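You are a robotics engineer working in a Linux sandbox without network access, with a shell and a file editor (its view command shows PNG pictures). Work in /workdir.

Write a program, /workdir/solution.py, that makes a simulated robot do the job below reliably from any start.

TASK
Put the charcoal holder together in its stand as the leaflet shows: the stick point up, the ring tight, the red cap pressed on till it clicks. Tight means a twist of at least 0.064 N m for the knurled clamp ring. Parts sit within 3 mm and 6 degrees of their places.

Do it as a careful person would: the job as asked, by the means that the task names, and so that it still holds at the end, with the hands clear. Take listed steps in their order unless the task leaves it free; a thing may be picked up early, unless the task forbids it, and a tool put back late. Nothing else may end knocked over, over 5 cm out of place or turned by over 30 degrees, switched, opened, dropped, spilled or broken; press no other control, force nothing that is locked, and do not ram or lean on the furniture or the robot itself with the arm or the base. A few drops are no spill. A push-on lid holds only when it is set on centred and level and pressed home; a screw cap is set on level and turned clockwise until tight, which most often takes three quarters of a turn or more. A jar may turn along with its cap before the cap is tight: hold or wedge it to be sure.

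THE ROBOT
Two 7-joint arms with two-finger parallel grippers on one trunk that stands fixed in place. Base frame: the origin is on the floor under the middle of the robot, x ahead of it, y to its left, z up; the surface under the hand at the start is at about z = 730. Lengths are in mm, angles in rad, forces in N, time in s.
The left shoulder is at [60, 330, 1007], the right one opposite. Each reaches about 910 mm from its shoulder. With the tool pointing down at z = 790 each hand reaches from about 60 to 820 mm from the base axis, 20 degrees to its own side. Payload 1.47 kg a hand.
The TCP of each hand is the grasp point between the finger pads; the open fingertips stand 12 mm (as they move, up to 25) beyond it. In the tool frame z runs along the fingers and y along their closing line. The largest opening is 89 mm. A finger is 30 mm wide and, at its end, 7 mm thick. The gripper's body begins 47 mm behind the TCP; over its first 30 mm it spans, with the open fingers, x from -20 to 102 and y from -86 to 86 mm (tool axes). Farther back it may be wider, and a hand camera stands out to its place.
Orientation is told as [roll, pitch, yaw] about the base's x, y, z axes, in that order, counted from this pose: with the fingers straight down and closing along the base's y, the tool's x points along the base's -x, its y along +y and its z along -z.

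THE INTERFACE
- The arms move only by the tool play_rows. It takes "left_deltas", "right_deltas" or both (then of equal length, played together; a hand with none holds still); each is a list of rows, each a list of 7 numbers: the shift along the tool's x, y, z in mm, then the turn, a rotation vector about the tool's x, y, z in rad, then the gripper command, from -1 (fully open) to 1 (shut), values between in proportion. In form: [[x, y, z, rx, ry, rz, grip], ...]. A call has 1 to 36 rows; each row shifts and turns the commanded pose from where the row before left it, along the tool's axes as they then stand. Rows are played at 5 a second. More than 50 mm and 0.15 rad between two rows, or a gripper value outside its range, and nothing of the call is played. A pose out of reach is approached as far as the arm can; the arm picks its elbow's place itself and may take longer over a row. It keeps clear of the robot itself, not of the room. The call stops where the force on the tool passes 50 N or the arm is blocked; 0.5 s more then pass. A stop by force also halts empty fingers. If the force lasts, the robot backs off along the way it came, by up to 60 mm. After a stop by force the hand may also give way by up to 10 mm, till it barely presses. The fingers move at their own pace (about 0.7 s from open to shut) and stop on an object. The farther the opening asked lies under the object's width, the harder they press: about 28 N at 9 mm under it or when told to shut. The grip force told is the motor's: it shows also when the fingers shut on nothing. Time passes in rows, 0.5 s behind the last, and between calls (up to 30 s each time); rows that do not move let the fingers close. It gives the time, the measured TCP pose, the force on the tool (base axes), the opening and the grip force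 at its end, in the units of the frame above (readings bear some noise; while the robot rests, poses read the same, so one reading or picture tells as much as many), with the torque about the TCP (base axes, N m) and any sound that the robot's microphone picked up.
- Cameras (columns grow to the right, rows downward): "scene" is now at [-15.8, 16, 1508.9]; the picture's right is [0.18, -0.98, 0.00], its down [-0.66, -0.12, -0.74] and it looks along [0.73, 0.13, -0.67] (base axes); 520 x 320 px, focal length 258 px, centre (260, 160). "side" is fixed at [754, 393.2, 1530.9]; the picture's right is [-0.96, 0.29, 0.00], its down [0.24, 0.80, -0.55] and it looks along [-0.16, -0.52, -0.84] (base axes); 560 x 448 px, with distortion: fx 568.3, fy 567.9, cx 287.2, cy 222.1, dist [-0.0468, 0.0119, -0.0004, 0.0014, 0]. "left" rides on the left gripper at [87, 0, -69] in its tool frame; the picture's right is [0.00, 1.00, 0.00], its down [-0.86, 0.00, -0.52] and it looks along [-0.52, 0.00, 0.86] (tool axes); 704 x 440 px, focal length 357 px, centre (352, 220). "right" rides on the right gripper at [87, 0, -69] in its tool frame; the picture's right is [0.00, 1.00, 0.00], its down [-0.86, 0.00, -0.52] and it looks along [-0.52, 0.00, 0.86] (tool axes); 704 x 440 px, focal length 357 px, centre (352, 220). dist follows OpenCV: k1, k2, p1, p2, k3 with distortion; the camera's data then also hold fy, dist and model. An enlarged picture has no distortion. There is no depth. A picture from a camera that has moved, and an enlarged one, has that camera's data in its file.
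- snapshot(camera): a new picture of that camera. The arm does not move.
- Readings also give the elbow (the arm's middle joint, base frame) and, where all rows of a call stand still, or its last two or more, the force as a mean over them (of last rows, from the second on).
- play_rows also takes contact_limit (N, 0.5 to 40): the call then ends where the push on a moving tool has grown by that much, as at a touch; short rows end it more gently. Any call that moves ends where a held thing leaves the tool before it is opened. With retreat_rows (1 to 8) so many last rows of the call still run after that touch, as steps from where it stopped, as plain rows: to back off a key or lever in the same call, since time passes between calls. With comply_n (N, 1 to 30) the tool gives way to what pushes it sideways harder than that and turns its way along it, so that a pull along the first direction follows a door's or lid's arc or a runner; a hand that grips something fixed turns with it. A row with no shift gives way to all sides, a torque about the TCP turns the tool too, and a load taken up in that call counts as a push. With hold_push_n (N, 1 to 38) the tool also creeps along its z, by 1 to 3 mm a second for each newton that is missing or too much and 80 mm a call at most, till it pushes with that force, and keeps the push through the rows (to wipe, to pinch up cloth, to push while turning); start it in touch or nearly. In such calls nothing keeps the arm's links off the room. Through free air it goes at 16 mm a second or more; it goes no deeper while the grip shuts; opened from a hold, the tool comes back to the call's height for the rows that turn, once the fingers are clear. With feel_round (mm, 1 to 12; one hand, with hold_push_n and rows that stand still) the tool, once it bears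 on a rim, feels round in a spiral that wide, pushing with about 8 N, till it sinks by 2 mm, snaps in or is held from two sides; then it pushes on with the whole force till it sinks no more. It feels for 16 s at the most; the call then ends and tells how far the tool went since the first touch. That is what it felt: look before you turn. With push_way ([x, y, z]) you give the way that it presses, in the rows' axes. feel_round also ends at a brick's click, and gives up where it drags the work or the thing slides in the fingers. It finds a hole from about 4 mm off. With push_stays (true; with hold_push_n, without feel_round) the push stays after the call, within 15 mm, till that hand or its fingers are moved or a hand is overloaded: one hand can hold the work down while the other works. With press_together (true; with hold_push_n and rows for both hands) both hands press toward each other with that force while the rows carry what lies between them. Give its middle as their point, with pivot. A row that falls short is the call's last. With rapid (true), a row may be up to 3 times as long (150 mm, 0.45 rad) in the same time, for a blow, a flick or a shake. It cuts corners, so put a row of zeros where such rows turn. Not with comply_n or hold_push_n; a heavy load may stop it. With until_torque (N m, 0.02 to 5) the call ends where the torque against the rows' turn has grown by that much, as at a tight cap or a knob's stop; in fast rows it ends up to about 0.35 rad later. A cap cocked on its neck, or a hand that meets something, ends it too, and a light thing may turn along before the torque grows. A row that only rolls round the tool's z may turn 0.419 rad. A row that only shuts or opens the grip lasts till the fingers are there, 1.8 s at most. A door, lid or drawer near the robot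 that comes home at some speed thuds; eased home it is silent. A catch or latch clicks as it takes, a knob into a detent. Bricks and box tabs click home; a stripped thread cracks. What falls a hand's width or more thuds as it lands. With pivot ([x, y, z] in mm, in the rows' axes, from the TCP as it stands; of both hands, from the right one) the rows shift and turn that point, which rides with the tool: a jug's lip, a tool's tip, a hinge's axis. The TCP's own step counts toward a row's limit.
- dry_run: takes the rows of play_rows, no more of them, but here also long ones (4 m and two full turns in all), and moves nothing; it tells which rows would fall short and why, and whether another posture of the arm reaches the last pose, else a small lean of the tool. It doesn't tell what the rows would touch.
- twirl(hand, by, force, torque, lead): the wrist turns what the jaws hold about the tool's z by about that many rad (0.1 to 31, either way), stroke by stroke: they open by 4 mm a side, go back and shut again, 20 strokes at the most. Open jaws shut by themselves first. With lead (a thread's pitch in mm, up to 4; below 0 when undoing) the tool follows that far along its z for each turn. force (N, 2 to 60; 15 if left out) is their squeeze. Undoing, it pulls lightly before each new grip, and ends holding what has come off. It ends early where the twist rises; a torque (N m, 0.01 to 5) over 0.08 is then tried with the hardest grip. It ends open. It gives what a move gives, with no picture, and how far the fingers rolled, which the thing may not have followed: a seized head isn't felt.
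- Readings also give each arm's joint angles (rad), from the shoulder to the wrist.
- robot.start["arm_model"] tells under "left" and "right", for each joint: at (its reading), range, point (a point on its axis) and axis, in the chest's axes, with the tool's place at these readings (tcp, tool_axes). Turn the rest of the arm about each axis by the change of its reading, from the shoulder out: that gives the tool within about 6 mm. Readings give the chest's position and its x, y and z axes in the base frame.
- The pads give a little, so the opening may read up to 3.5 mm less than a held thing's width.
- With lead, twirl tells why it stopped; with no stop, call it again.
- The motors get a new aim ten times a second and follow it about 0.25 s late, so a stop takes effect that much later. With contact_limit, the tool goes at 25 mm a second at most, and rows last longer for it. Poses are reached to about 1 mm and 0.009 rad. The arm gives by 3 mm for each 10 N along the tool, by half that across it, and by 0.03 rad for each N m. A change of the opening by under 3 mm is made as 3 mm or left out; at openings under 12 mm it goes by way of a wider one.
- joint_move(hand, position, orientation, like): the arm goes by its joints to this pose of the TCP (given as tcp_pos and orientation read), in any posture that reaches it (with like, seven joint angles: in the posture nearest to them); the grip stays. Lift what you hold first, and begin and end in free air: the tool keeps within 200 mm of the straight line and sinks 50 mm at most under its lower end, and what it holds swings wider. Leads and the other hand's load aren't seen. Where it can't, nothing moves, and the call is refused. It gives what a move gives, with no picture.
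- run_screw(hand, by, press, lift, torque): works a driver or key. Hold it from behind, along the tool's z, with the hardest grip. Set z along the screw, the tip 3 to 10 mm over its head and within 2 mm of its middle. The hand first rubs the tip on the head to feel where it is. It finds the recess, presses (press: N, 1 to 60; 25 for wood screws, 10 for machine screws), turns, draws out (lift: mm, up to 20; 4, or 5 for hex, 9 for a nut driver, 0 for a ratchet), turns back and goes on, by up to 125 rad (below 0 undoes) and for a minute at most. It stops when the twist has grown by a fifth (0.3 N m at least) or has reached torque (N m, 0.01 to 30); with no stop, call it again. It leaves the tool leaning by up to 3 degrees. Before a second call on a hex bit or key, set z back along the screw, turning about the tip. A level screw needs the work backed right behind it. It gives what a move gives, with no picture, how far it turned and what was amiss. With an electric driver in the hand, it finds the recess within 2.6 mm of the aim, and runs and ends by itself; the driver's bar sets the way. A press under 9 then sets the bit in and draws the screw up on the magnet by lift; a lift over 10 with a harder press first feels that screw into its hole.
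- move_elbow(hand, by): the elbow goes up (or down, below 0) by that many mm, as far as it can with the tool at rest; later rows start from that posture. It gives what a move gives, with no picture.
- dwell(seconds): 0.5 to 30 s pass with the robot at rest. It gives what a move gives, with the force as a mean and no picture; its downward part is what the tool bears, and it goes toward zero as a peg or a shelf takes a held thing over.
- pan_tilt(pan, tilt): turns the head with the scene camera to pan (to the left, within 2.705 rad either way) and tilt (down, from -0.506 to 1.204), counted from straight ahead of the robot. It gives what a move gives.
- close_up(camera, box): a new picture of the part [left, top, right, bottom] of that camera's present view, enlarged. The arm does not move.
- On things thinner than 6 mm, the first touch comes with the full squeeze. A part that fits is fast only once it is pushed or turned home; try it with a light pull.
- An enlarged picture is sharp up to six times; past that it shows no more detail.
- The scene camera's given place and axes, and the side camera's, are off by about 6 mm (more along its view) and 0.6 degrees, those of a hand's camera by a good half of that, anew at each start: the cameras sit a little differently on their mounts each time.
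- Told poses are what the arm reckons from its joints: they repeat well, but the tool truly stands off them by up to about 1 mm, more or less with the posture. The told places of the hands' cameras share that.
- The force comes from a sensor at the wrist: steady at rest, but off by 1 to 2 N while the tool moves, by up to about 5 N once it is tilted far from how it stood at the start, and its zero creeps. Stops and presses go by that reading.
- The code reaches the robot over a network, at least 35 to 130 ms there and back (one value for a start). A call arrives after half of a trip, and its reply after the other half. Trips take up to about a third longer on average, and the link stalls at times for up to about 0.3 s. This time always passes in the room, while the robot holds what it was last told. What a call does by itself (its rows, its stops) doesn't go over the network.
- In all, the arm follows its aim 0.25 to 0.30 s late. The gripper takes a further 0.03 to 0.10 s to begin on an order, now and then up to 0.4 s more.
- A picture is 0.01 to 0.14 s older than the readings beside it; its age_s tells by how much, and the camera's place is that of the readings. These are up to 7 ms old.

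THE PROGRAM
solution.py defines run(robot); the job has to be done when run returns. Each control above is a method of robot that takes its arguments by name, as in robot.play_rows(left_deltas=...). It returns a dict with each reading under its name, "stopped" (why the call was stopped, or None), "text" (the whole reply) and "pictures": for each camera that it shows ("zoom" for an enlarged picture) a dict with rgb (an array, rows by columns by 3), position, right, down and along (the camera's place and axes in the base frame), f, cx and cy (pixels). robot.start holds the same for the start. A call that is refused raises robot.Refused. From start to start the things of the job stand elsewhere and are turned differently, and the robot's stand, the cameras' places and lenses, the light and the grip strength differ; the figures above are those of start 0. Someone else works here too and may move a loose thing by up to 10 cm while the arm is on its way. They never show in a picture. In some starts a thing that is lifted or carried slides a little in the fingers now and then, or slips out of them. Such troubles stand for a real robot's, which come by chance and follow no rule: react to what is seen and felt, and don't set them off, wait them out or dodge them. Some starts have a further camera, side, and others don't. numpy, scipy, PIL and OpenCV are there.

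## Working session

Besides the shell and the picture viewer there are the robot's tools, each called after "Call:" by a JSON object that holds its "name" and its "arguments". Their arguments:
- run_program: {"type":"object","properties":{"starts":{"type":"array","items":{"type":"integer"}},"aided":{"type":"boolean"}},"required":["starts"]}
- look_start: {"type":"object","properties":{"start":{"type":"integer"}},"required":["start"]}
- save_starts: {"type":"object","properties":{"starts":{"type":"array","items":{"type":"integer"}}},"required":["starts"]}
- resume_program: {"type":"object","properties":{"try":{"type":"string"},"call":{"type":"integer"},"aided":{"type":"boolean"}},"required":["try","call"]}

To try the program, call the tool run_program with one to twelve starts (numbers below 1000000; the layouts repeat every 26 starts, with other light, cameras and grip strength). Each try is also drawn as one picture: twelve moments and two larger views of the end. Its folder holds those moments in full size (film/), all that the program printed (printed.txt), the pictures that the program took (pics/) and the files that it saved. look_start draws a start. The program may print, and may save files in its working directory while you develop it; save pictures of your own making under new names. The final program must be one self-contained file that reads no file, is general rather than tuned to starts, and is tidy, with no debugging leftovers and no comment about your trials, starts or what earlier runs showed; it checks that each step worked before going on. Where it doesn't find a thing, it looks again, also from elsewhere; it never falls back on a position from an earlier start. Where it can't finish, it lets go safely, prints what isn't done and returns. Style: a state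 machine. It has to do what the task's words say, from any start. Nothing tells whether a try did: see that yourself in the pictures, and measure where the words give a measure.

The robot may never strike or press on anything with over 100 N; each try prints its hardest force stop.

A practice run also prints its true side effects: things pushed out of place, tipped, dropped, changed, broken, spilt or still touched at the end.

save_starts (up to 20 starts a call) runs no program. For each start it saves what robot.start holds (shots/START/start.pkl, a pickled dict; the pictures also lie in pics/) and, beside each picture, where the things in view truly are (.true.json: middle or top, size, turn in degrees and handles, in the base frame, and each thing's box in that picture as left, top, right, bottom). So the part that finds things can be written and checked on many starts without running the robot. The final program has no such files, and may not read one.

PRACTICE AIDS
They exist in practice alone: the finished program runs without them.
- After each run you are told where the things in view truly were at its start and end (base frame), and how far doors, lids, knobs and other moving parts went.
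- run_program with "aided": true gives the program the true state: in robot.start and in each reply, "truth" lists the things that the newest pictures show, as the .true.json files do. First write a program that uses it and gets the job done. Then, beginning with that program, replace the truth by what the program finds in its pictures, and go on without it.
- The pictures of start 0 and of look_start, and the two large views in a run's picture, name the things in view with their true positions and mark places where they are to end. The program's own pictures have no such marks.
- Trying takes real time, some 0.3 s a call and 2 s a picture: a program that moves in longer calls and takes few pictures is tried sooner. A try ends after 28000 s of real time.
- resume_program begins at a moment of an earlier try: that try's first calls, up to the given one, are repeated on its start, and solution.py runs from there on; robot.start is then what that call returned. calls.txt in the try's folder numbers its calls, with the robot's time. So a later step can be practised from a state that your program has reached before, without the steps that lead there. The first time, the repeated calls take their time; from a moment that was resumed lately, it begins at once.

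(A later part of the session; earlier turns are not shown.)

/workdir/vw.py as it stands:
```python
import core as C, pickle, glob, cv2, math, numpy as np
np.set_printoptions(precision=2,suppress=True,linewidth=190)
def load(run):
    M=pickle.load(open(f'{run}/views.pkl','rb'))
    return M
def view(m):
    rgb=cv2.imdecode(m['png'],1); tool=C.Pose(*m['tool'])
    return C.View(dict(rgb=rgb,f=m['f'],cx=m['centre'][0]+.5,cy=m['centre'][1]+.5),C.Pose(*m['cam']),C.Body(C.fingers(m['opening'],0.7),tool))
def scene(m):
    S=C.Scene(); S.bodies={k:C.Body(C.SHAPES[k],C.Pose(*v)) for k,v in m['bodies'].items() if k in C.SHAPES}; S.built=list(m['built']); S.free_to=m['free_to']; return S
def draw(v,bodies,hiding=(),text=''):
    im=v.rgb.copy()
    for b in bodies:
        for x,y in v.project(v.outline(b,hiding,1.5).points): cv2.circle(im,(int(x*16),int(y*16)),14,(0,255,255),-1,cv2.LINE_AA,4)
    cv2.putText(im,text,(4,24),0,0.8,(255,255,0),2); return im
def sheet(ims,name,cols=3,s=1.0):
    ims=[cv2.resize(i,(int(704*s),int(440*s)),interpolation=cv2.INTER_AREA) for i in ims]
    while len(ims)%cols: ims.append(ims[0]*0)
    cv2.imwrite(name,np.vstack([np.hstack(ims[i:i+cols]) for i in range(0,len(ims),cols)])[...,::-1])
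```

```bash
cd /workdir && grep -n "==\|FIT\|PLAN\|INJ\|joint_move" runs/025_start30/log.txt | awk '/== survey/{s=1} /== approach/{s=0} !(s&&/FIT/)' | head -90 | cut -c1-230
```

```text
1:== prepare barrel left 0
3:2 joint_move hand=left -> [599.9, 440.4, 999.6] F[0.2, -0.3, -0.3] T[0.04, 0.02, 0.02] w88.9/0.0 q[-0.1 -0.  -0.1  2.2 -0.   0.6  0. ] t4.5
7:6 joint_move hand=right -> [600.1, -440.1, 1000.2] F[-0.4, -0.7, -0.1] T[0.09, -0.06, 0.04] w88.9/0.2 q[ 0.  -0.  -0.2  2.1 -0.   0.6  0. ] t10.5
10:== survey barrel left 8
11:9 joint_move hand=left -> [580.1, 0.7, 1009.7] F[0.4, -0.1, -0.3] T[0.02, 0.04, 0.01] w88.9/0.1 q[ 0.8  0.2 -0.1  1.9 -0.5  0.7  0.9] t14.6
25:== approach barrel left 15
26:14 joint_move hand=left -> [679.2, -40.6, 908.4] F[-0.1, -0.3, -0.4] T[0.02, -0.01, 0.02] w88.9/0.1 q[ 0.3  0.6  0.3  1.5  0.2  0.5 -0.8] t22.1
30:   FIT barrel q=0.86 moved=[-0.5  0.1  0.1] mid=[679.3 -40.7 781.9] tilt=0.2 err=[-0.7 -0.7 -0.1] true_tilt=0
34:   FIT barrel q=0.87 moved=[ 0.1 -0.   0. ] mid=[679.4 -40.7 782. ] tilt=0.2 err=[-0.6 -0.7 -0. ] true_tilt=0
36:   PLAN left 40.0 tilt 0.55 along 58
37:== grasp barrel left 22
45:INJECTED drop barrel [-36.4 108.8  -0. ]
46:== carry barrel left 33
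50:== survey barrel left 36
51:31 joint_move hand=left -> [579.6, 0.1, 1010.3] F[0.2, -0.3, -0.1] T[0.03, 0.02, 0.02] w31.8/0.1 q[ 0.8  0.2 -0.1  1.9 -0.5  0.7  1. ] t48.4
83:== approach barrel left 65
84:41 joint_move hand=left -> [680.3, -24.0, 900.3] F[0.1, -0.2, 0.2] T[0.02, 0.04, 0.0] w88.5/0.1 q[ 0.7  0.8 -0.1  1.1 -0.2  1.1 -0.5] t75.1
88:   FIT barrel q=0.62 moved=[ 0.  -0.2 -0.8] mid=[679.8  -7.4 758.5] tilt=89.8 err=[  4.8 -10.4   0.5] true_tilt=90
92:   FIT barrel q=0.56 moved=[ 0.   0.4 -0.5] mid=[679.8  -7.  758.1] tilt=89.7 err=[  4.8 -10.    0.1] true_tilt=90
94:   PLAN left 40.0 tilt 1.57 along 62
95:== grasp barrel left 85
101:== carry barrel left 95
104:56 joint_move hand=left -> [703.5, 280.0, 1042.2] F[0.3, -0.2, -0.5] T[-0.05, -0.01, -0.06] w20.6/27.2 q[-0.2  0.8 -0.1  1.3  1.5  1.8 -2.1] t99.4
107:== aim barrel left 113
109:   FIT barrel q=0.51 moved=[ 0.2 -0.6 -0.2] mid=[707.  257.7 833.1] tilt=0.1 err=[ 0.  -0.3 12.1] true_tilt=179
110:   FIT barrel q=0.38 moved=[ 0.1 -0.3 -0.4] mid=[707.  257.3 808.9] tilt=0.9 err=[ -0.   -0.7 -12.1] true_tilt=179
111:   FIT barrel q=0.49 moved=[ 0.1 -0.2  4.9] mid=[707.  257.3 822.2] tilt=0.9 err=[-0.  -0.7  1.2] true_tilt=179
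112:   FIT barrel q=0.49 moved=[ 0.1 -0.2 -3.1] mid=[707.  257.3 822.2] tilt=0.9 err=[-0.  -0.7  1.2] true_tilt=179
113:   FIT barrel q=0.51 moved=[ 0.1 -0.4 -1. ] mid=[707.  257.3 832.3] tilt=0.7 err=[ 0.  -0.7 11.3] true_tilt=179
114:   FIT barrel q=0.40 moved=[ 0.4 -2.7 -4.8] mid=[706.9 258.6 836.4] tilt=3.8 err=[-0.1  0.6 15.4] true_tilt=179
115:   FIT barrel q=0.39 moved=[-0.1  0.2  0.1] mid=[707.  257.5 809. ] tilt=0.9 err=[ -0.   -0.5 -12. ] true_tilt=179
116:   FIT barrel q=0.50 moved=[-0.1  0.2 -0.1] mid=[707.  257.3 822.1] tilt=1.1 err=[-0.  -0.7  1.1] true_tilt=179
117:   FIT barrel q=0.49 moved=[-0.1  0.2 -0.1] mid=[707.  257.3 822.1] tilt=1.1 err=[-0.  -0.7  1.1] true_tilt=179
118:   FIT barrel q=0.52 moved=[-0.   0.   0.2] mid=[707.  257.4 832.5] tilt=0.5 err=[ 0.  -0.6 11.5] true_tilt=179
119:   FIT barrel q=0.49 moved=[-0.3  1.6 -2.8] mid=[707.  257.8 833.7] tilt=0.8 err=[-0.  -0.2 12.7] true_tilt=179
121:   FIT stand q=0.46 moved=[0.4 2.2 0. ] mid=[649.6 202.  748. ] tilt=0.0 err=[0.6 0.  0. ] true_tilt=0
122:== insert barrel left 116
176:== carry barrel left 165
178:107 joint_move hand=left -> [589.1, 278.7, 1041.7] F[0.3, -0.4, -0.6] T[-0.05, 0.01, -0.04] w19.9/27.1 q[-0.3  0.6 -0.2  1.6  1.3  2.  -2.3] t158.5
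181:== aim barrel left 179
183:   FIT barrel q=0.45 moved=[-0.   0.4 -0.2] mid=[588.1 256.1 833.3] tilt=0.9 err=[ 0.1 -0.9 11.3] true_tilt=178
184:   FIT barrel q=0.38 moved=[0.  0.9 1.9] mid=[588.1 257.5 811.4] tilt=0.1 err=[  0.1   0.5 -10.6] true_tilt=178
185:   FIT barrel q=0.49 moved=[0.1 2.2 4.7] mid=[588.  256.4 822.2] tilt=2.9 err=[ 0.  -0.6  0.2] true_tilt=178
186:   FIT barrel q=0.35 moved=[ 0.1  1.  -1.4] mid=[588.2 257.7 824.1] tilt=0.2 err=[0.2 0.7 2.1] true_tilt=178
187:   FIT barrel q=0.48 moved=[ 0.   1.4 -0.6] mid=[588.1 256.3 832.9] tilt=1.9 err=[ 0.1 -0.7 10.9] true_tilt=178
188:   FIT barrel q=0.30 moved=[ 0.5  2.6 -5.5] mid=[588.6 258.8 836. ] tilt=0.4 err=[ 0.6  1.8 14. ] true_tilt=178
189:   FIT barrel q=0.40 moved=[ 0.   0.5 -0.4] mid=[588.1 257.5 811. ] tilt=0.4 err=[  0.1   0.5 -11. ] true_tilt=178
190:   FIT barrel q=0.48 moved=[ 0.   0.6 -0. ] mid=[588.  256.5 822.1] tilt=3.4 err=[ 0.  -0.5  0.1] true_tilt=178
191:   FIT barrel q=0.46 moved=[-0.1  1.  -1.2] mid=[588.1 256.9 822.9] tilt=1.9 err=[ 0.1 -0.1  0.9] true_tilt=178
192:   FIT barrel q=0.50 moved=[-0.   0.4  0. ] mid=[588.1 256.5 832.9] tilt=2.1 err=[ 0.1 -0.5 10.9] true_tilt=178
193:   FIT barrel q=0.46 moved=[-0.5 -1.3 -3. ] mid=[588.1 256.3 832.9] tilt=1.9 err=[ 0.1 -0.7 10.9] true_tilt=178
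195:   FIT stand q=0.70 moved=[-1.5  0.6  0. ] mid=[648.1 202.7 748. ] tilt=0.0 err=[-0.9  0.7  0. ] true_tilt=0
196:== insert barrel left 181
227:== carry barrel left 209
229:135 joint_move hand=left -> [580.0, 274.0, 1042.3] F[0.1, -0.3, -0.8] T[-0.08, 0.01, -0.01] w19.9/26.7 q[-0.3  0.5 -0.1  1.8  1.4  1.9 -2.3] t196.1
232:== aim barrel left 221
234:   FIT barrel q=0.50 moved=[-0.1  0.8 -0.1] mid=[581.5 251.4 832.7] tilt=0.4 err=[-0.5 -1.6 10.7] true_tilt=179
235:   FIT barrel q=0.42 moved=[-0.2  4.8  4.8] mid=[581.5 250.7 813.3] tilt=6.2 err=[-0.5 -2.3 -8.7] true_tilt=179
236:   FIT barrel q=0.49 moved=[-0.1  1.7  4.8] mid=[581.5 251.  821.6] tilt=2.0 err=[-0.5 -2.  -0.4] true_tilt=179
237:   FIT barrel q=0.49 moved=[-0.1  3.4  3.1] mid=[581.6 249.4 827.6] tilt=6.1 err=[-0.4 -3.6  5.6] true_tilt=179
238:   FIT barrel q=0.51 moved=[-0.1  1.2 -0.6] mid=[581.5 251.3 832.2] tilt=1.1 err=[-0.5 -1.7 10.2] true_tilt=179
239:   FIT barrel q=0.43 moved=[-0.1  1.  -6.4] mid=[581.5 252.6 834.5] tilt=0.7 err=[-0.5 -0.4 12.5] true_tilt=179
240:   FIT barrel q=0.41 moved=[ 0.  -0.1  0.2] mid=[581.5 250.9 813.6] tilt=5.9 err=[-0.5 -2.1 -8.4] true_tilt=179
241:   FIT barrel q=0.47 moved=[-0.   0.4  0.1] mid=[581.6 251.3 821.6] tilt=2.3 err=[-0.4 -1.7 -0.4] true_tilt=179
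242:   FIT barrel q=0.49 moved=[ 0.  -0.3  0.9] mid=[581.6 249.9 828.7] tilt=5.0 err=[-0.4 -3.1  6.7] true_tilt=179
243:   FIT barrel q=0.50 moved=[-0.   0.2 -0. ] mid=[581.5 251.3 832.2] tilt=1.2 err=[-0.5 -1.7 10.2] true_tilt=179
244:   FIT barrel q=0.49 moved=[-0.1 -0.3 -1.8] mid=[581.5 251.3 832.7] tilt=0.5 err=[-0.5 -1.7 10.7] true_tilt=179
246:   FIT stand q=0.69 moved=[ 0.3 -0.9  0. ] mid=[648.4 201.8 748. ] tilt=0.0 err=[-0.6 -0.2  0. ] true_tilt=0
247:== insert barrel left 224
306:== carry barrel left 283
308:191 joint_move hand=left -> [662.3, 299.0, 1041.6] F[-0.3, -0.2, -0.3] T[-0.01, 0.03, 0.06] w19.9/27.0 q[-0.3  0.3 -0.   2.   1.8  1.4 -2.4] t255.9
311:== aim barrel left 296
313:   FIT barrel q=0.48 moved=[-0.2  0.  -0.1] mid=[676.2 278.7 833. ] tilt=0.1 err=[ 0.2 -1.3 11. ] true_tilt=179
314:   FIT barrel q=0.41 moved=[-2.6  4.   5.1] mid=[676.4 278.6 813.9] tilt=6.0 err=[ 0.4 -1.4 -8.1] true_tilt=179
315:   FIT barrel q=0.44 moved=[-0.5  0.6  4.8] mid=[676.5 278.2 821.8] tilt=1.5 err=[ 0.5 -1.8 -0.2] true_tilt=179
316:   FIT barrel q=0.45 moved=[-2.1  3.2  2.5] mid=[677.4 277.2 827.2] tilt=6.9 err=[ 1.4 -2.8  5.2] true_tilt=179
317:   FIT barrel q=0.48 moved=[-0.3  0.2 -0.1] mid=[676.1 278.8 833. ] tilt=0.1 err=[ 0.1 -1.2 11. ] true_tilt=179
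318:   FIT barrel q=0.43 moved=[-0.4  0.5 -5. ] mid=[676.2 278.8 836.1] tilt=0.6 err=[ 0.2 -1.2 14.1] true_tilt=179
319:   FIT barrel q=0.40 moved=[ 0.3 -0.3  0.3] mid=[676.4 278.7 814.2] tilt=5.4 err=[ 0.4 -1.3 -7.8] true_tilt=179
320:   FIT barrel q=0.45 moved=[-0.2  0.3  0.1] mid=[676.4 278.4 821.9] tilt=1.6 err=[ 0.4 -1.6 -0.1] true_tilt=179
321:   FIT barrel q=0.44 moved=[ 0.2 -0.3  0.2] mid=[677.4 277.2 827.4] tilt=6.6 err=[ 1.4 -2.8  5.4] true_tilt=179
322:   FIT barrel q=0.48 moved=[-0.   0.  -0.1] mid=[676.1 278.8 832.9] tilt=0.2 err=[ 0.1 -1.2 10.9] true_tilt=179
323:   FIT barrel q=0.45 moved=[-0.2  0.2 -1.3] mid=[676.6 278.1 834.7] tilt=1.9 err=[ 0.6 -1.9 12.7] true_tilt=179
325:   FIT stand q=0.63 moved=[0.5 0.  0. ] mid=[648.9 201.8 748. ] tilt=0.0 err=[-0.1 -0.2  0. ] true_tilt=0
326:== insert barrel left 299
370:== carry barrel left 344
372:232 joint_move hand=left -> [700.1, 284.9, 1041.1] F[-0.6, -0.6, -0.5] T[-0.04, 0.01, 0.1] w19.9/26.3 q[-0.3  0.7 -0.1  1.4  1.6  1.8 -2.1] t308.6
375:== aim barrel left 356
377:   FIT barrel q=0.47 moved=[ 0.  -0.2  0.1] mid=[704.  263.  832.9] tilt=0.6 err=[ 0.  -0.  10.9] true_tilt=180
378:   FIT barrel q=0.37 moved=[-0.   0.4  5.8] mid=[704.3 261.9 814.6] tilt=1.5 err=[ 0.3 -1.1 -7.4] true_tilt=180
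```

View /workdir/runs/025_start30/fits0.jpg

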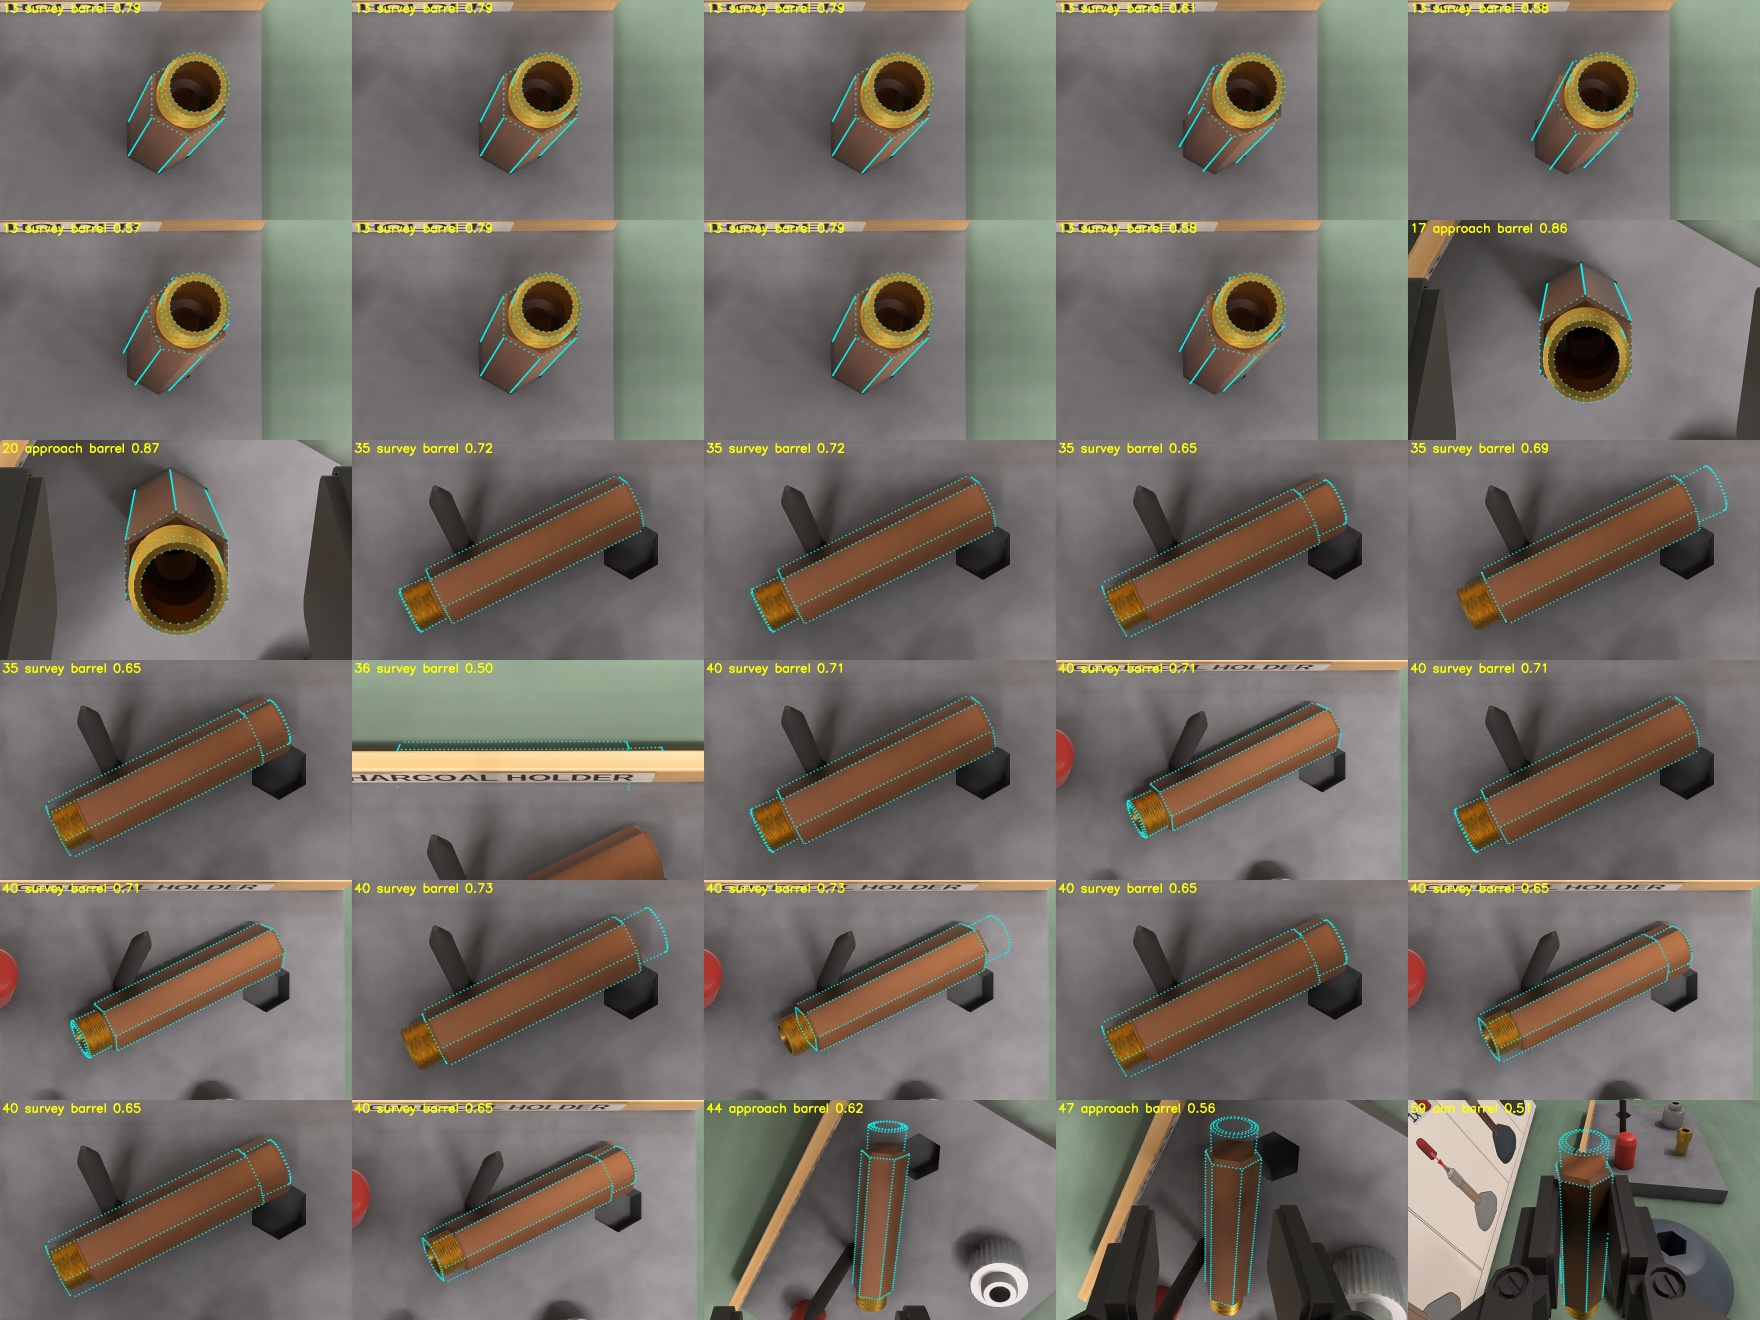

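```bash
cd /workdir && grep -n "==\|FIT\|PLAN\|INJ\|joint_move\|: " runs/025_start30/log.txt | grep -v "^[0-9]*:[0-9]* play" | awk '/== survey/{s=1} /== approach|== check|== carry/{s=0} /== aim/{c=0;a=1} /== insert/{a=0} {c++} !(s&&/FIT/) && !(a&&c>2&&c<13&&/FIT/)' | awk '/set_down/{p=1} p' | cut -c1-200 | sed 's/F\[.*w/w/' | head -150; ls runs/025_start30
```

```text
531:== set_down barrel left 491
535:337 joint_move hand=left -> [466.8, 25.2, 940.0] w19.9/27.2 q[0.5 0.4 0.1 1.6 0.1 1.4 2.1] t453.8
540:== approach barrel left 516
542:343 joint_move hand=left -> [459.1, 35.6, 899.7] w38.1/0.0 q[0.5 0.1 0.  2.2 0.2 0.8 2. ] t467.1
546:   FIT barrel q=0.33 moved=[ 4.6 -6.9 -0. ] mid=[464.   -6.4 744.5] tilt=89.9 err=[2.  2.6 4.5] true_tilt=90
547:barrel: it is not where it was
548:   PLAN left 40.0 tilt 1.37 along 78
549:== survey barrel left 522
550:347 joint_move hand=left -> [580.0, -0.8, 1010.7] w40.9/0.0 q[ 0.8  0.2 -0.1  1.9 -0.5  0.7  1. ] t471.8
601:== approach barrel left 605
602:360 joint_move hand=left -> [461.7, -16.2, 900.1] w88.9/0.0 q[ 0.8  0.4 -0.   1.7 -0.2  1.2 -0.7] t520.1
606:   FIT barrel q=0.66 moved=[-1.9  0.6 -0.1] mid=[461.4  -9.3 740.6] tilt=92.9 err=[-0.6 -0.3  0.6] true_tilt=90
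610:   FIT barrel q=0.58 moved=[ 0.2  0.3 -0.1] mid=[461.5  -9.  740.5] tilt=92.9 err=[-0.5 -0.   0.5] true_tilt=90
612:   PLAN left 40.0 tilt 1.37 along 48
613:== grasp barrel left 615
618:== carry barrel left 621
621:374 joint_move hand=left -> [709.3, 272.3, 1032.9] w22.8/27.1 q[-0.2  0.8 -0.2  1.2  1.4  1.8 -2. ] t543.4
624:== aim barrel left 638
626:   FIT barrel q=0.42 moved=[ 0.8  1.3 -0.3] mid=[711.  256.  832.8] tilt=0.0 err=[ 1.  -0.  -0.2] true_tilt=2
638:   FIT stand q=0.46 moved=[0.2 2.9 0. ] mid=[649.4 202.6 748. ] tilt=0.0 err=[0.4 0.6 0. ] true_tilt=0
639:== insert barrel left 641
691:barrel: it does not go in
692:== carry barrel left 688
694:424 joint_move hand=left -> [683.3, 289.2, 1032.8] w22.8/26.8 q[-0.2  0.4 -0.2  1.7  1.5  1.4 -2.1] t603.8
697:== aim barrel left 701
699:   FIT barrel q=0.72 moved=[-0.1  0.5  0.1] mid=[690.  273.5 833.9] tilt=0.1 err=[ 0.  -0.5 -0.1] true_tilt=0
711:   FIT stand q=0.53 moved=[-0.4 -0.3  0. ] mid=[649.  202.3 748. ] tilt=0.0 err=[-0.   0.3  0. ] true_tilt=0
712:== insert barrel left 704
721:== check barrel left 720
724:438 joint_move hand=left -> [599.7, 439.6, 1000.3] w40.2/0.0 q[-0.1 -0.  -0.1  2.2 -0.   0.6  0. ] t635.4
725:439 joint_move hand=left -> [648.7, 202.0, 906.9] w40.2/0.1 q[ 0.2  0.2  0.   2.2 -0.1  0.1  0. ] t636.9
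730:444 joint_move hand=left -> [560.6, 221.0, 907.0] w60.5/0.2 q[ 0.1 -0.   0.1  2.5 -0.   0.   0. ] t641.2
734:   FIT barrel q=0.80 moved=[ 0.1 -1.1 -6.8] mid=[649.2 201.2 785.2] tilt=0.1 err=[-0.8 -0.8  0.2] true_tilt=0
735:== approach collet left 733
737:449 joint_move hand=left -> [614.4, 55.6, 912.7] w60.5/0.0 q[ 0.4  0.3  0.   2.1 -0.   0.2  0. ] t650.0
741:   FIT collet q=0.81 moved=[-0.5 -0.2  0.1] mid=[614.3  54.1 763.3] tilt=0.0 err=[-0.7 -0.9  0.3] true_tilt=0
745:   FIT collet q=0.78 moved=[-0.1  0.2  0.4] mid=[614.3  54.4 763.7] tilt=0.1 err=[-0.7 -0.6  0.7] true_tilt=0
747:   PLAN left 36.0 tilt 0.55 along 22
748:== grasp collet left 744
756:INJECTED drop collet [-7.4 74.8 -0. ]
757:== carry collet left 752
761:collet: it has left the fingers
762:== survey collet left 756
763:467 joint_move hand=left -> [580.5, -0.1, 1009.7] w28.0/0.1 q[ 0.7  0.2 -0.1  1.9 -0.5  0.7  1. ] t678.0
785:== approach collet left 765
786:475 joint_move hand=left -> [621.7, 88.2, 912.5] w88.9/0.0 q[ 0.4  0.5  0.   1.6  0.1  1.  -0.9] t688.5
790:   FIT collet q=0.72 moved=[-0.7  0.5 -0.1] mid=[616.1 103.1 754.3] tilt=85.5 err=[-0.9  0.1 -1.7] true_tilt=85
794:   FIT collet q=0.65 moved=[-0.2  0.5  0.3] mid=[615.9 103.6 754.6] tilt=85.3 err=[-1.1  0.6 -1.4] true_tilt=85
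796:   PLAN left 36.0 tilt 1.57 along 32
797:== grasp collet left 774
802:== carry collet left 784
805:489 joint_move hand=left -> [692.2, 284.0, 1024.9] w15.7/27.0 q[-0.3  0.6 -0.1  1.6  1.6  1.6 -2.2] t711.5
808:== aim collet left 798
810:   FIT collet q=0.73 moved=[ 0.  -0.2  0.5] mid=[696.7 266.6 868.6] tilt=1.0 err=[-0.3 -1.4 -0.4] true_tilt=1
822:   FIT barrel q=0.68 moved=[-0.8  1.7  0. ] mid=[648.9 201.1 785.2] tilt=0.1 err=[-1.1 -0.9  0.2] true_tilt=0
823:== insert collet left 800
833:== check collet left 812
836:505 joint_move hand=left -> [599.7, 439.5, 1000.2] w33.6/0.1 q[-0.1 -0.  -0.1  2.2 -0.   0.6  0. ] t737.7
837:506 joint_move hand=left -> [649.0, 201.1, 917.9] w33.6/0.1 q[ 0.2  0.2 -0.   2.2 -0.   0.1  0. ] t739.0
842:511 joint_move hand=left -> [561.0, 220.4, 918.1] w60.5/0.0 q[ 0.2 -0.  -0.   2.5 -0.   0.1  0. ] t743.4
846:   FIT collet q=0.79 moved=[ 0.3  0.1 -7.2] mid=[649.2 201.2 827.3] tilt=0.1 err=[ 0.2 -0.8  0.3] true_tilt=0
847:== approach stick left 822
849:516 joint_move hand=left -> [686.2, 28.3, 922.8] w60.5/0.1 q[ 0.4  0.5  0.   1.8 -0.   0.3  0. ] t749.3
853:   FIT stick q=0.38 moved=[ 1.7 -4.8 -0. ] mid=[687.9  23.  777. ] tilt=0.6 err=[ 4.9 -4.  -0. ] true_tilt=6
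854:stick: it is not where it was
855:   PLAN left 28.0 tilt 0.55 along 60
856:== survey stick left 827
857:520 joint_move hand=left -> [580.0, 0.1, 1010.0] w27.6/0.1 q[ 0.8  0.2 -0.1  1.9 -0.5  0.7  0.9] t754.6
911:== approach stick left 844
912:532 joint_move hand=left -> [600.2, 439.1, 999.6] w88.5/0.1 q[-0.2 -0.  -0.   2.2  0.   0.6 -0. ] t768.3
913:533 joint_move hand=right -> [686.1, 29.2, 923.1] w88.9/0.0 q[ 0.5  0.6 -0.   1.5 -0.   0.6  0. ] t769.9
917:   FIT stick q=0.73 moved=[-0.3  0.3  0.5] mid=[682.8  26.6 777.4] tilt=6.3 err=[-0.2 -0.4  0.4] true_tilt=6
921:   FIT stick q=0.79 moved=[ 0.5 -0.3  0.4] mid=[683.3  26.3 777.8] tilt=6.4 err=[ 0.3 -0.7  0.8] true_tilt=6
923:   PLAN right 28.0 tilt 0.55 along 60
924:== grasp stick right 854
932:INJECTED drop stick [-22.1 -16.    0. ]
933:== carry stick right 864
936:stick: it has left the fingers
937:== survey stick right 867
938:550 joint_move hand=right -> [579.8, -0.2, 1009.9] w19.9/0.1 q[ 0.8  0.2 -0.1  1.9 -0.5  0.7  0.9] t795.5
968:== approach stick right 877
969:560 joint_move hand=right -> [601.1, -439.1, 1000.1] w88.9/0.1 q[-0.  -0.  -0.1  2.1 -0.   0.6 -0. ] t808.3
970:561 joint_move hand=left -> [679.4, 47.2, 922.2] w88.5/0.1 q[ 0.4  0.8  0.   0.9 -0.   1.4 -1.5] t810.8
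974:   FIT stick q=0.80 moved=[ 0.7 -0.4  0. ] mid=[686.7  62.3 752.7] tilt=90.0 err=[-1.3 -0.7  0.7] true_tilt=90
978:   FIT stick q=0.81 moved=[ 0.3  0.  -0.5] mid=[687.   62.4 752.1] tilt=90.0 err=[-1.  -0.6  0.1] true_tilt=90
980:   PLAN left 28.0 tilt 1.57 along 27
981:== grasp stick left 891
986:== carry stick left 900
987:== set_down stick left 900
989:574 joint_move hand=left -> [458.3, 15.9, 963.1] w8.0/26.9 q[ 0.7  0.1 -0.1  1.9  0.   1.1  2.2] t834.5
994:== approach stick left 917
996:580 joint_move hand=left -> [457.6, -28.5, 922.7] w25.5/0.1 q[ 0.7  0.3  0.1  1.8 -0.   1.  -0.8] t851.5
1000:   FIT stick q=0.85 moved=[ 0.1 -0.5  0.2] mid=[457.8  -0.  734.3] tilt=90.0 err=[-1.2 -1.   0.3] true_tilt=90
1004:   FIT stick q=0.87 moved=[ 0.1  0.1 -0.7] mid=[457.9   0.1 733.7] tilt=89.9 err=[-1.1 -0.9 -0.3] true_tilt=90
1006:   PLAN left 28.0 tilt 1.57 along 72
1007:== grasp stick left 930
1013:== carry stick left 935
1019:stick: it has left the fingers
1020:== survey stick left 940
1021:598 joint_move hand=left -> [580.1, 0.5, 1010.0] w19.9/0.0 q[ 0.8  0.2 -0.2  1.9 -0.5  0.7  0.9] t881.6
1043:== approach stick left 950
1044:606 joint_move hand=left -> [457.6, -29.5, 922.9] w88.5/0.2 q[ 0.7  0.3  0.1  1.8 -0.   1.  -0.8] t892.6
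1048:   FIT stick q=0.85 moved=[-0.1  0.4  0.7] mid=[457.6  -0.3 733.8] tilt=90.1 err=[-0.4 -0.3 -0.2] true_tilt=90
1052:   FIT stick q=0.87 moved=[-0.1 -0.1 -0.5] mid=[457.5  -0.4 733.4] tilt=90.0 err=[-0.5 -0.4 -0.6] true_tilt=90
1054:   PLAN left 28.0 tilt 1.57 along 72
1055:== grasp stick left 960
1061:== carry stick left 965
1064:621 joint_move hand=left -> [690.4, 287.7, 1075.0] w7.7/26.6 q[-0.3  0.5 -0.1  1.6  1.6  1.6 -2.1] t918.9
1067:== aim stick left 979
1069:   FIT stick q=0.89 moved=[ 0.2 -0.8 -0.3] mid=[696.5 266.3 906.1] tilt=1.1 err=[-0.5 -0.7  1.1] true_tilt=1
1081:   FIT collet q=0.00 moved=[0. 0. 0.] mid=[649.3 199.6 827.3] tilt=0.1 err=[ 0.3 -2.4  0.3] true_tilt=0
1082:stick: the holder is not where it was
1083:== survey stick left 981
1087:629 joint_move hand=left -> [580.0, -0.6, 1010.0] w0.0/21.7 q[ 0.8  0.2 -0.1  1.9 -0.5  0.7  1. ] t939.9
1117:stick: not in sight
1118:== check stick left 1006
1119:639 joint_move hand=left -> [649.5, 199.8, 948.8] w88.9/0.0 q[ 0.2  0.2  0.   2.2  0.   0.2 -0. ] t953.5
1123:643 joint_move hand=left -> [561.2, 219.4, 948.8] w59.5/0.1 q[ 0.2 -0.1  0.   2.5  0.   0.2 -0. ] t957.8
1127:   FIT stick q=0.41 moved=[  1.3   1.  -14. ] mid=[650.6 200.9 824. ] tilt=0.2 err=[  -6.4 -190.1   90. ] true_tilt=90
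1128:stick: not seen in the holder
1129:== survey stick left 1013
1130:647 joint_move hand=left -> [660.2, 140.0, 1009.8] w59.5/0.0 q[ 0.4  0.2 -0.1  1.9 -0.3  0.6  0.6] t961.7
1196:== approach stick left 1040
1197:660 joint_move hand=left -> [676.1, 392.9, 922.9] w88.9/0.0 q[-0.1  0.5 -0.   1.4  0.   1.2  0.1] t983.8
1201:   FIT stick q=0.84 moved=[ 0.7  1.2 -0.4] mid=[658.2 390.4 734.9] tilt=90.0 err=[ 1.2 -0.6  0.9] true_tilt=90
1205:   FIT stick q=0.88 moved=[-0.5  0.  -0.8] mid=[657.7 390.4 734.1] tilt=89.9 err=[ 0.7 -0.6  0.1] true_tilt=90
1207:   PLAN left 28.0 tilt 1.57 along 62
1208:== grasp stick left 1051
1214:== carry stick left 1056
1217:675 joint_move hand=left -> [690.9, 288.9, 1065.5] w7.7/27.2 q[-0.3  0.6 -0.1  1.6  1.6  1.6 -2.1] t1009.6
1220:== aim stick left 1072
1222:   FIT stick q=0.86 moved=[-0.   0.  -0.1] mid=[696.7 267.7 906.1] tilt=0.5 err=[-0.3 -0.3  1.1] true_tilt=0
1234:   FIT collet q=0.91 moved=[-1.2 -0.5  0. ] mid=[648.4 200.1 827.3] tilt=0.1 err=[-0.6 -1.9  0.3] true_tilt=0
1235:== insert stick left 1074
1246:== check stick left 1097
1249:692 joint_move hand=left -> [599.7, 439.8, 1000.5] w25.5/0.0 q[-0.1 -0.  -0.1  2.2 -0.   0.6  0. ] t1041.8
1250:693 joint_move hand=left -> [648.6, 198.9, 949.1] w25.5/0.0 q[ 0.2  0.2 -0.   2.2 -0.   0.2  0. ] t1043.2
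1255:698 joint_move hand=left -> [560.1, 219.5, 949.3] w59.5/0.1 q[ 0.2 -0.1  0.   2.5 -0.   0.2  0. ] t1047.9
1259:   FIT stick q=0.58 moved=[ 1.2  1.  -7. ] mid=[649.6 201.2 831. ] tilt=0.1 err=[-0.4 -0.8  0. ] true_tilt=0
1260:== approach ring left 1107
1262:703 joint_move hand=left -> [685.5, 104.0, 954.2] w59.5/0.2 q[ 0.5  0.7 -0.1  1.2 -0.2  1.2 -1.1] t1055.7
1266:   FIT ring q=0.10 moved=[-6.6 -0.1 -0. ] mid=[681.5  99.8 761.3] tilt=89.8 err=[ 66.5 114.8  -2.7] true_tilt=0
1267:ring: it is not where it was
1268:   PLAN left 46.6 tilt 1.37 along 8
1269:== survey ring left 1114
1270:707 joint_move hand=left -> [579.9, 0.4, 1010.4] w46.9/0.0 q[ 0.8  0.2 -0.2  1.9 -0.5  0.7  0.9] t1061.3
1276:== approach ring left 1120
1277:712 joint_move hand=left -> [614.4, -15.3, 953.3] w88.9/0.0 q[ 0.5  0.3  0.   1.9 -0.   0.4  0. ] t1067.3
1281:   FIT ring q=0.61 moved=[-0.   0.2 -0.1] mid=[614.5 -15.4 764.1] tilt=0.1 err=[-0.5 -0.4  0.1] true_tilt=0
1285:   FIT ring q=0.61 moved=[-0.1 -0.3  0.5] mid=[614.3 -15.7 764.5] tilt=0.1 err=[-0.7 -0.7  0.5] true_tilt=0
calls.txt
film
film.png
fits0.jpg
fits1.jpg
fits10.jpg
fits11.jpg
fits12.jpg
fits2.jpg
fits3.jpg
fits4.jpg
fits5.jpg
fits6.jpg
fits7.jpg
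fits8.jpg
fits9.jpg
log.txt
pics
printed.txt
solution.py
views.pkl
```

```bash
cd /workdir && python - <<'E'
from vw import *
M=load('runs/025_start30')
ims=[draw(view(m),[],text=f"{m['n']} {m['part']}") for m in M if m['state']=='aim']
print(len(ims)); sheet(ims[:2]+ims[12:],'o.jpg',4,0.62)
E
```

```text
26
```

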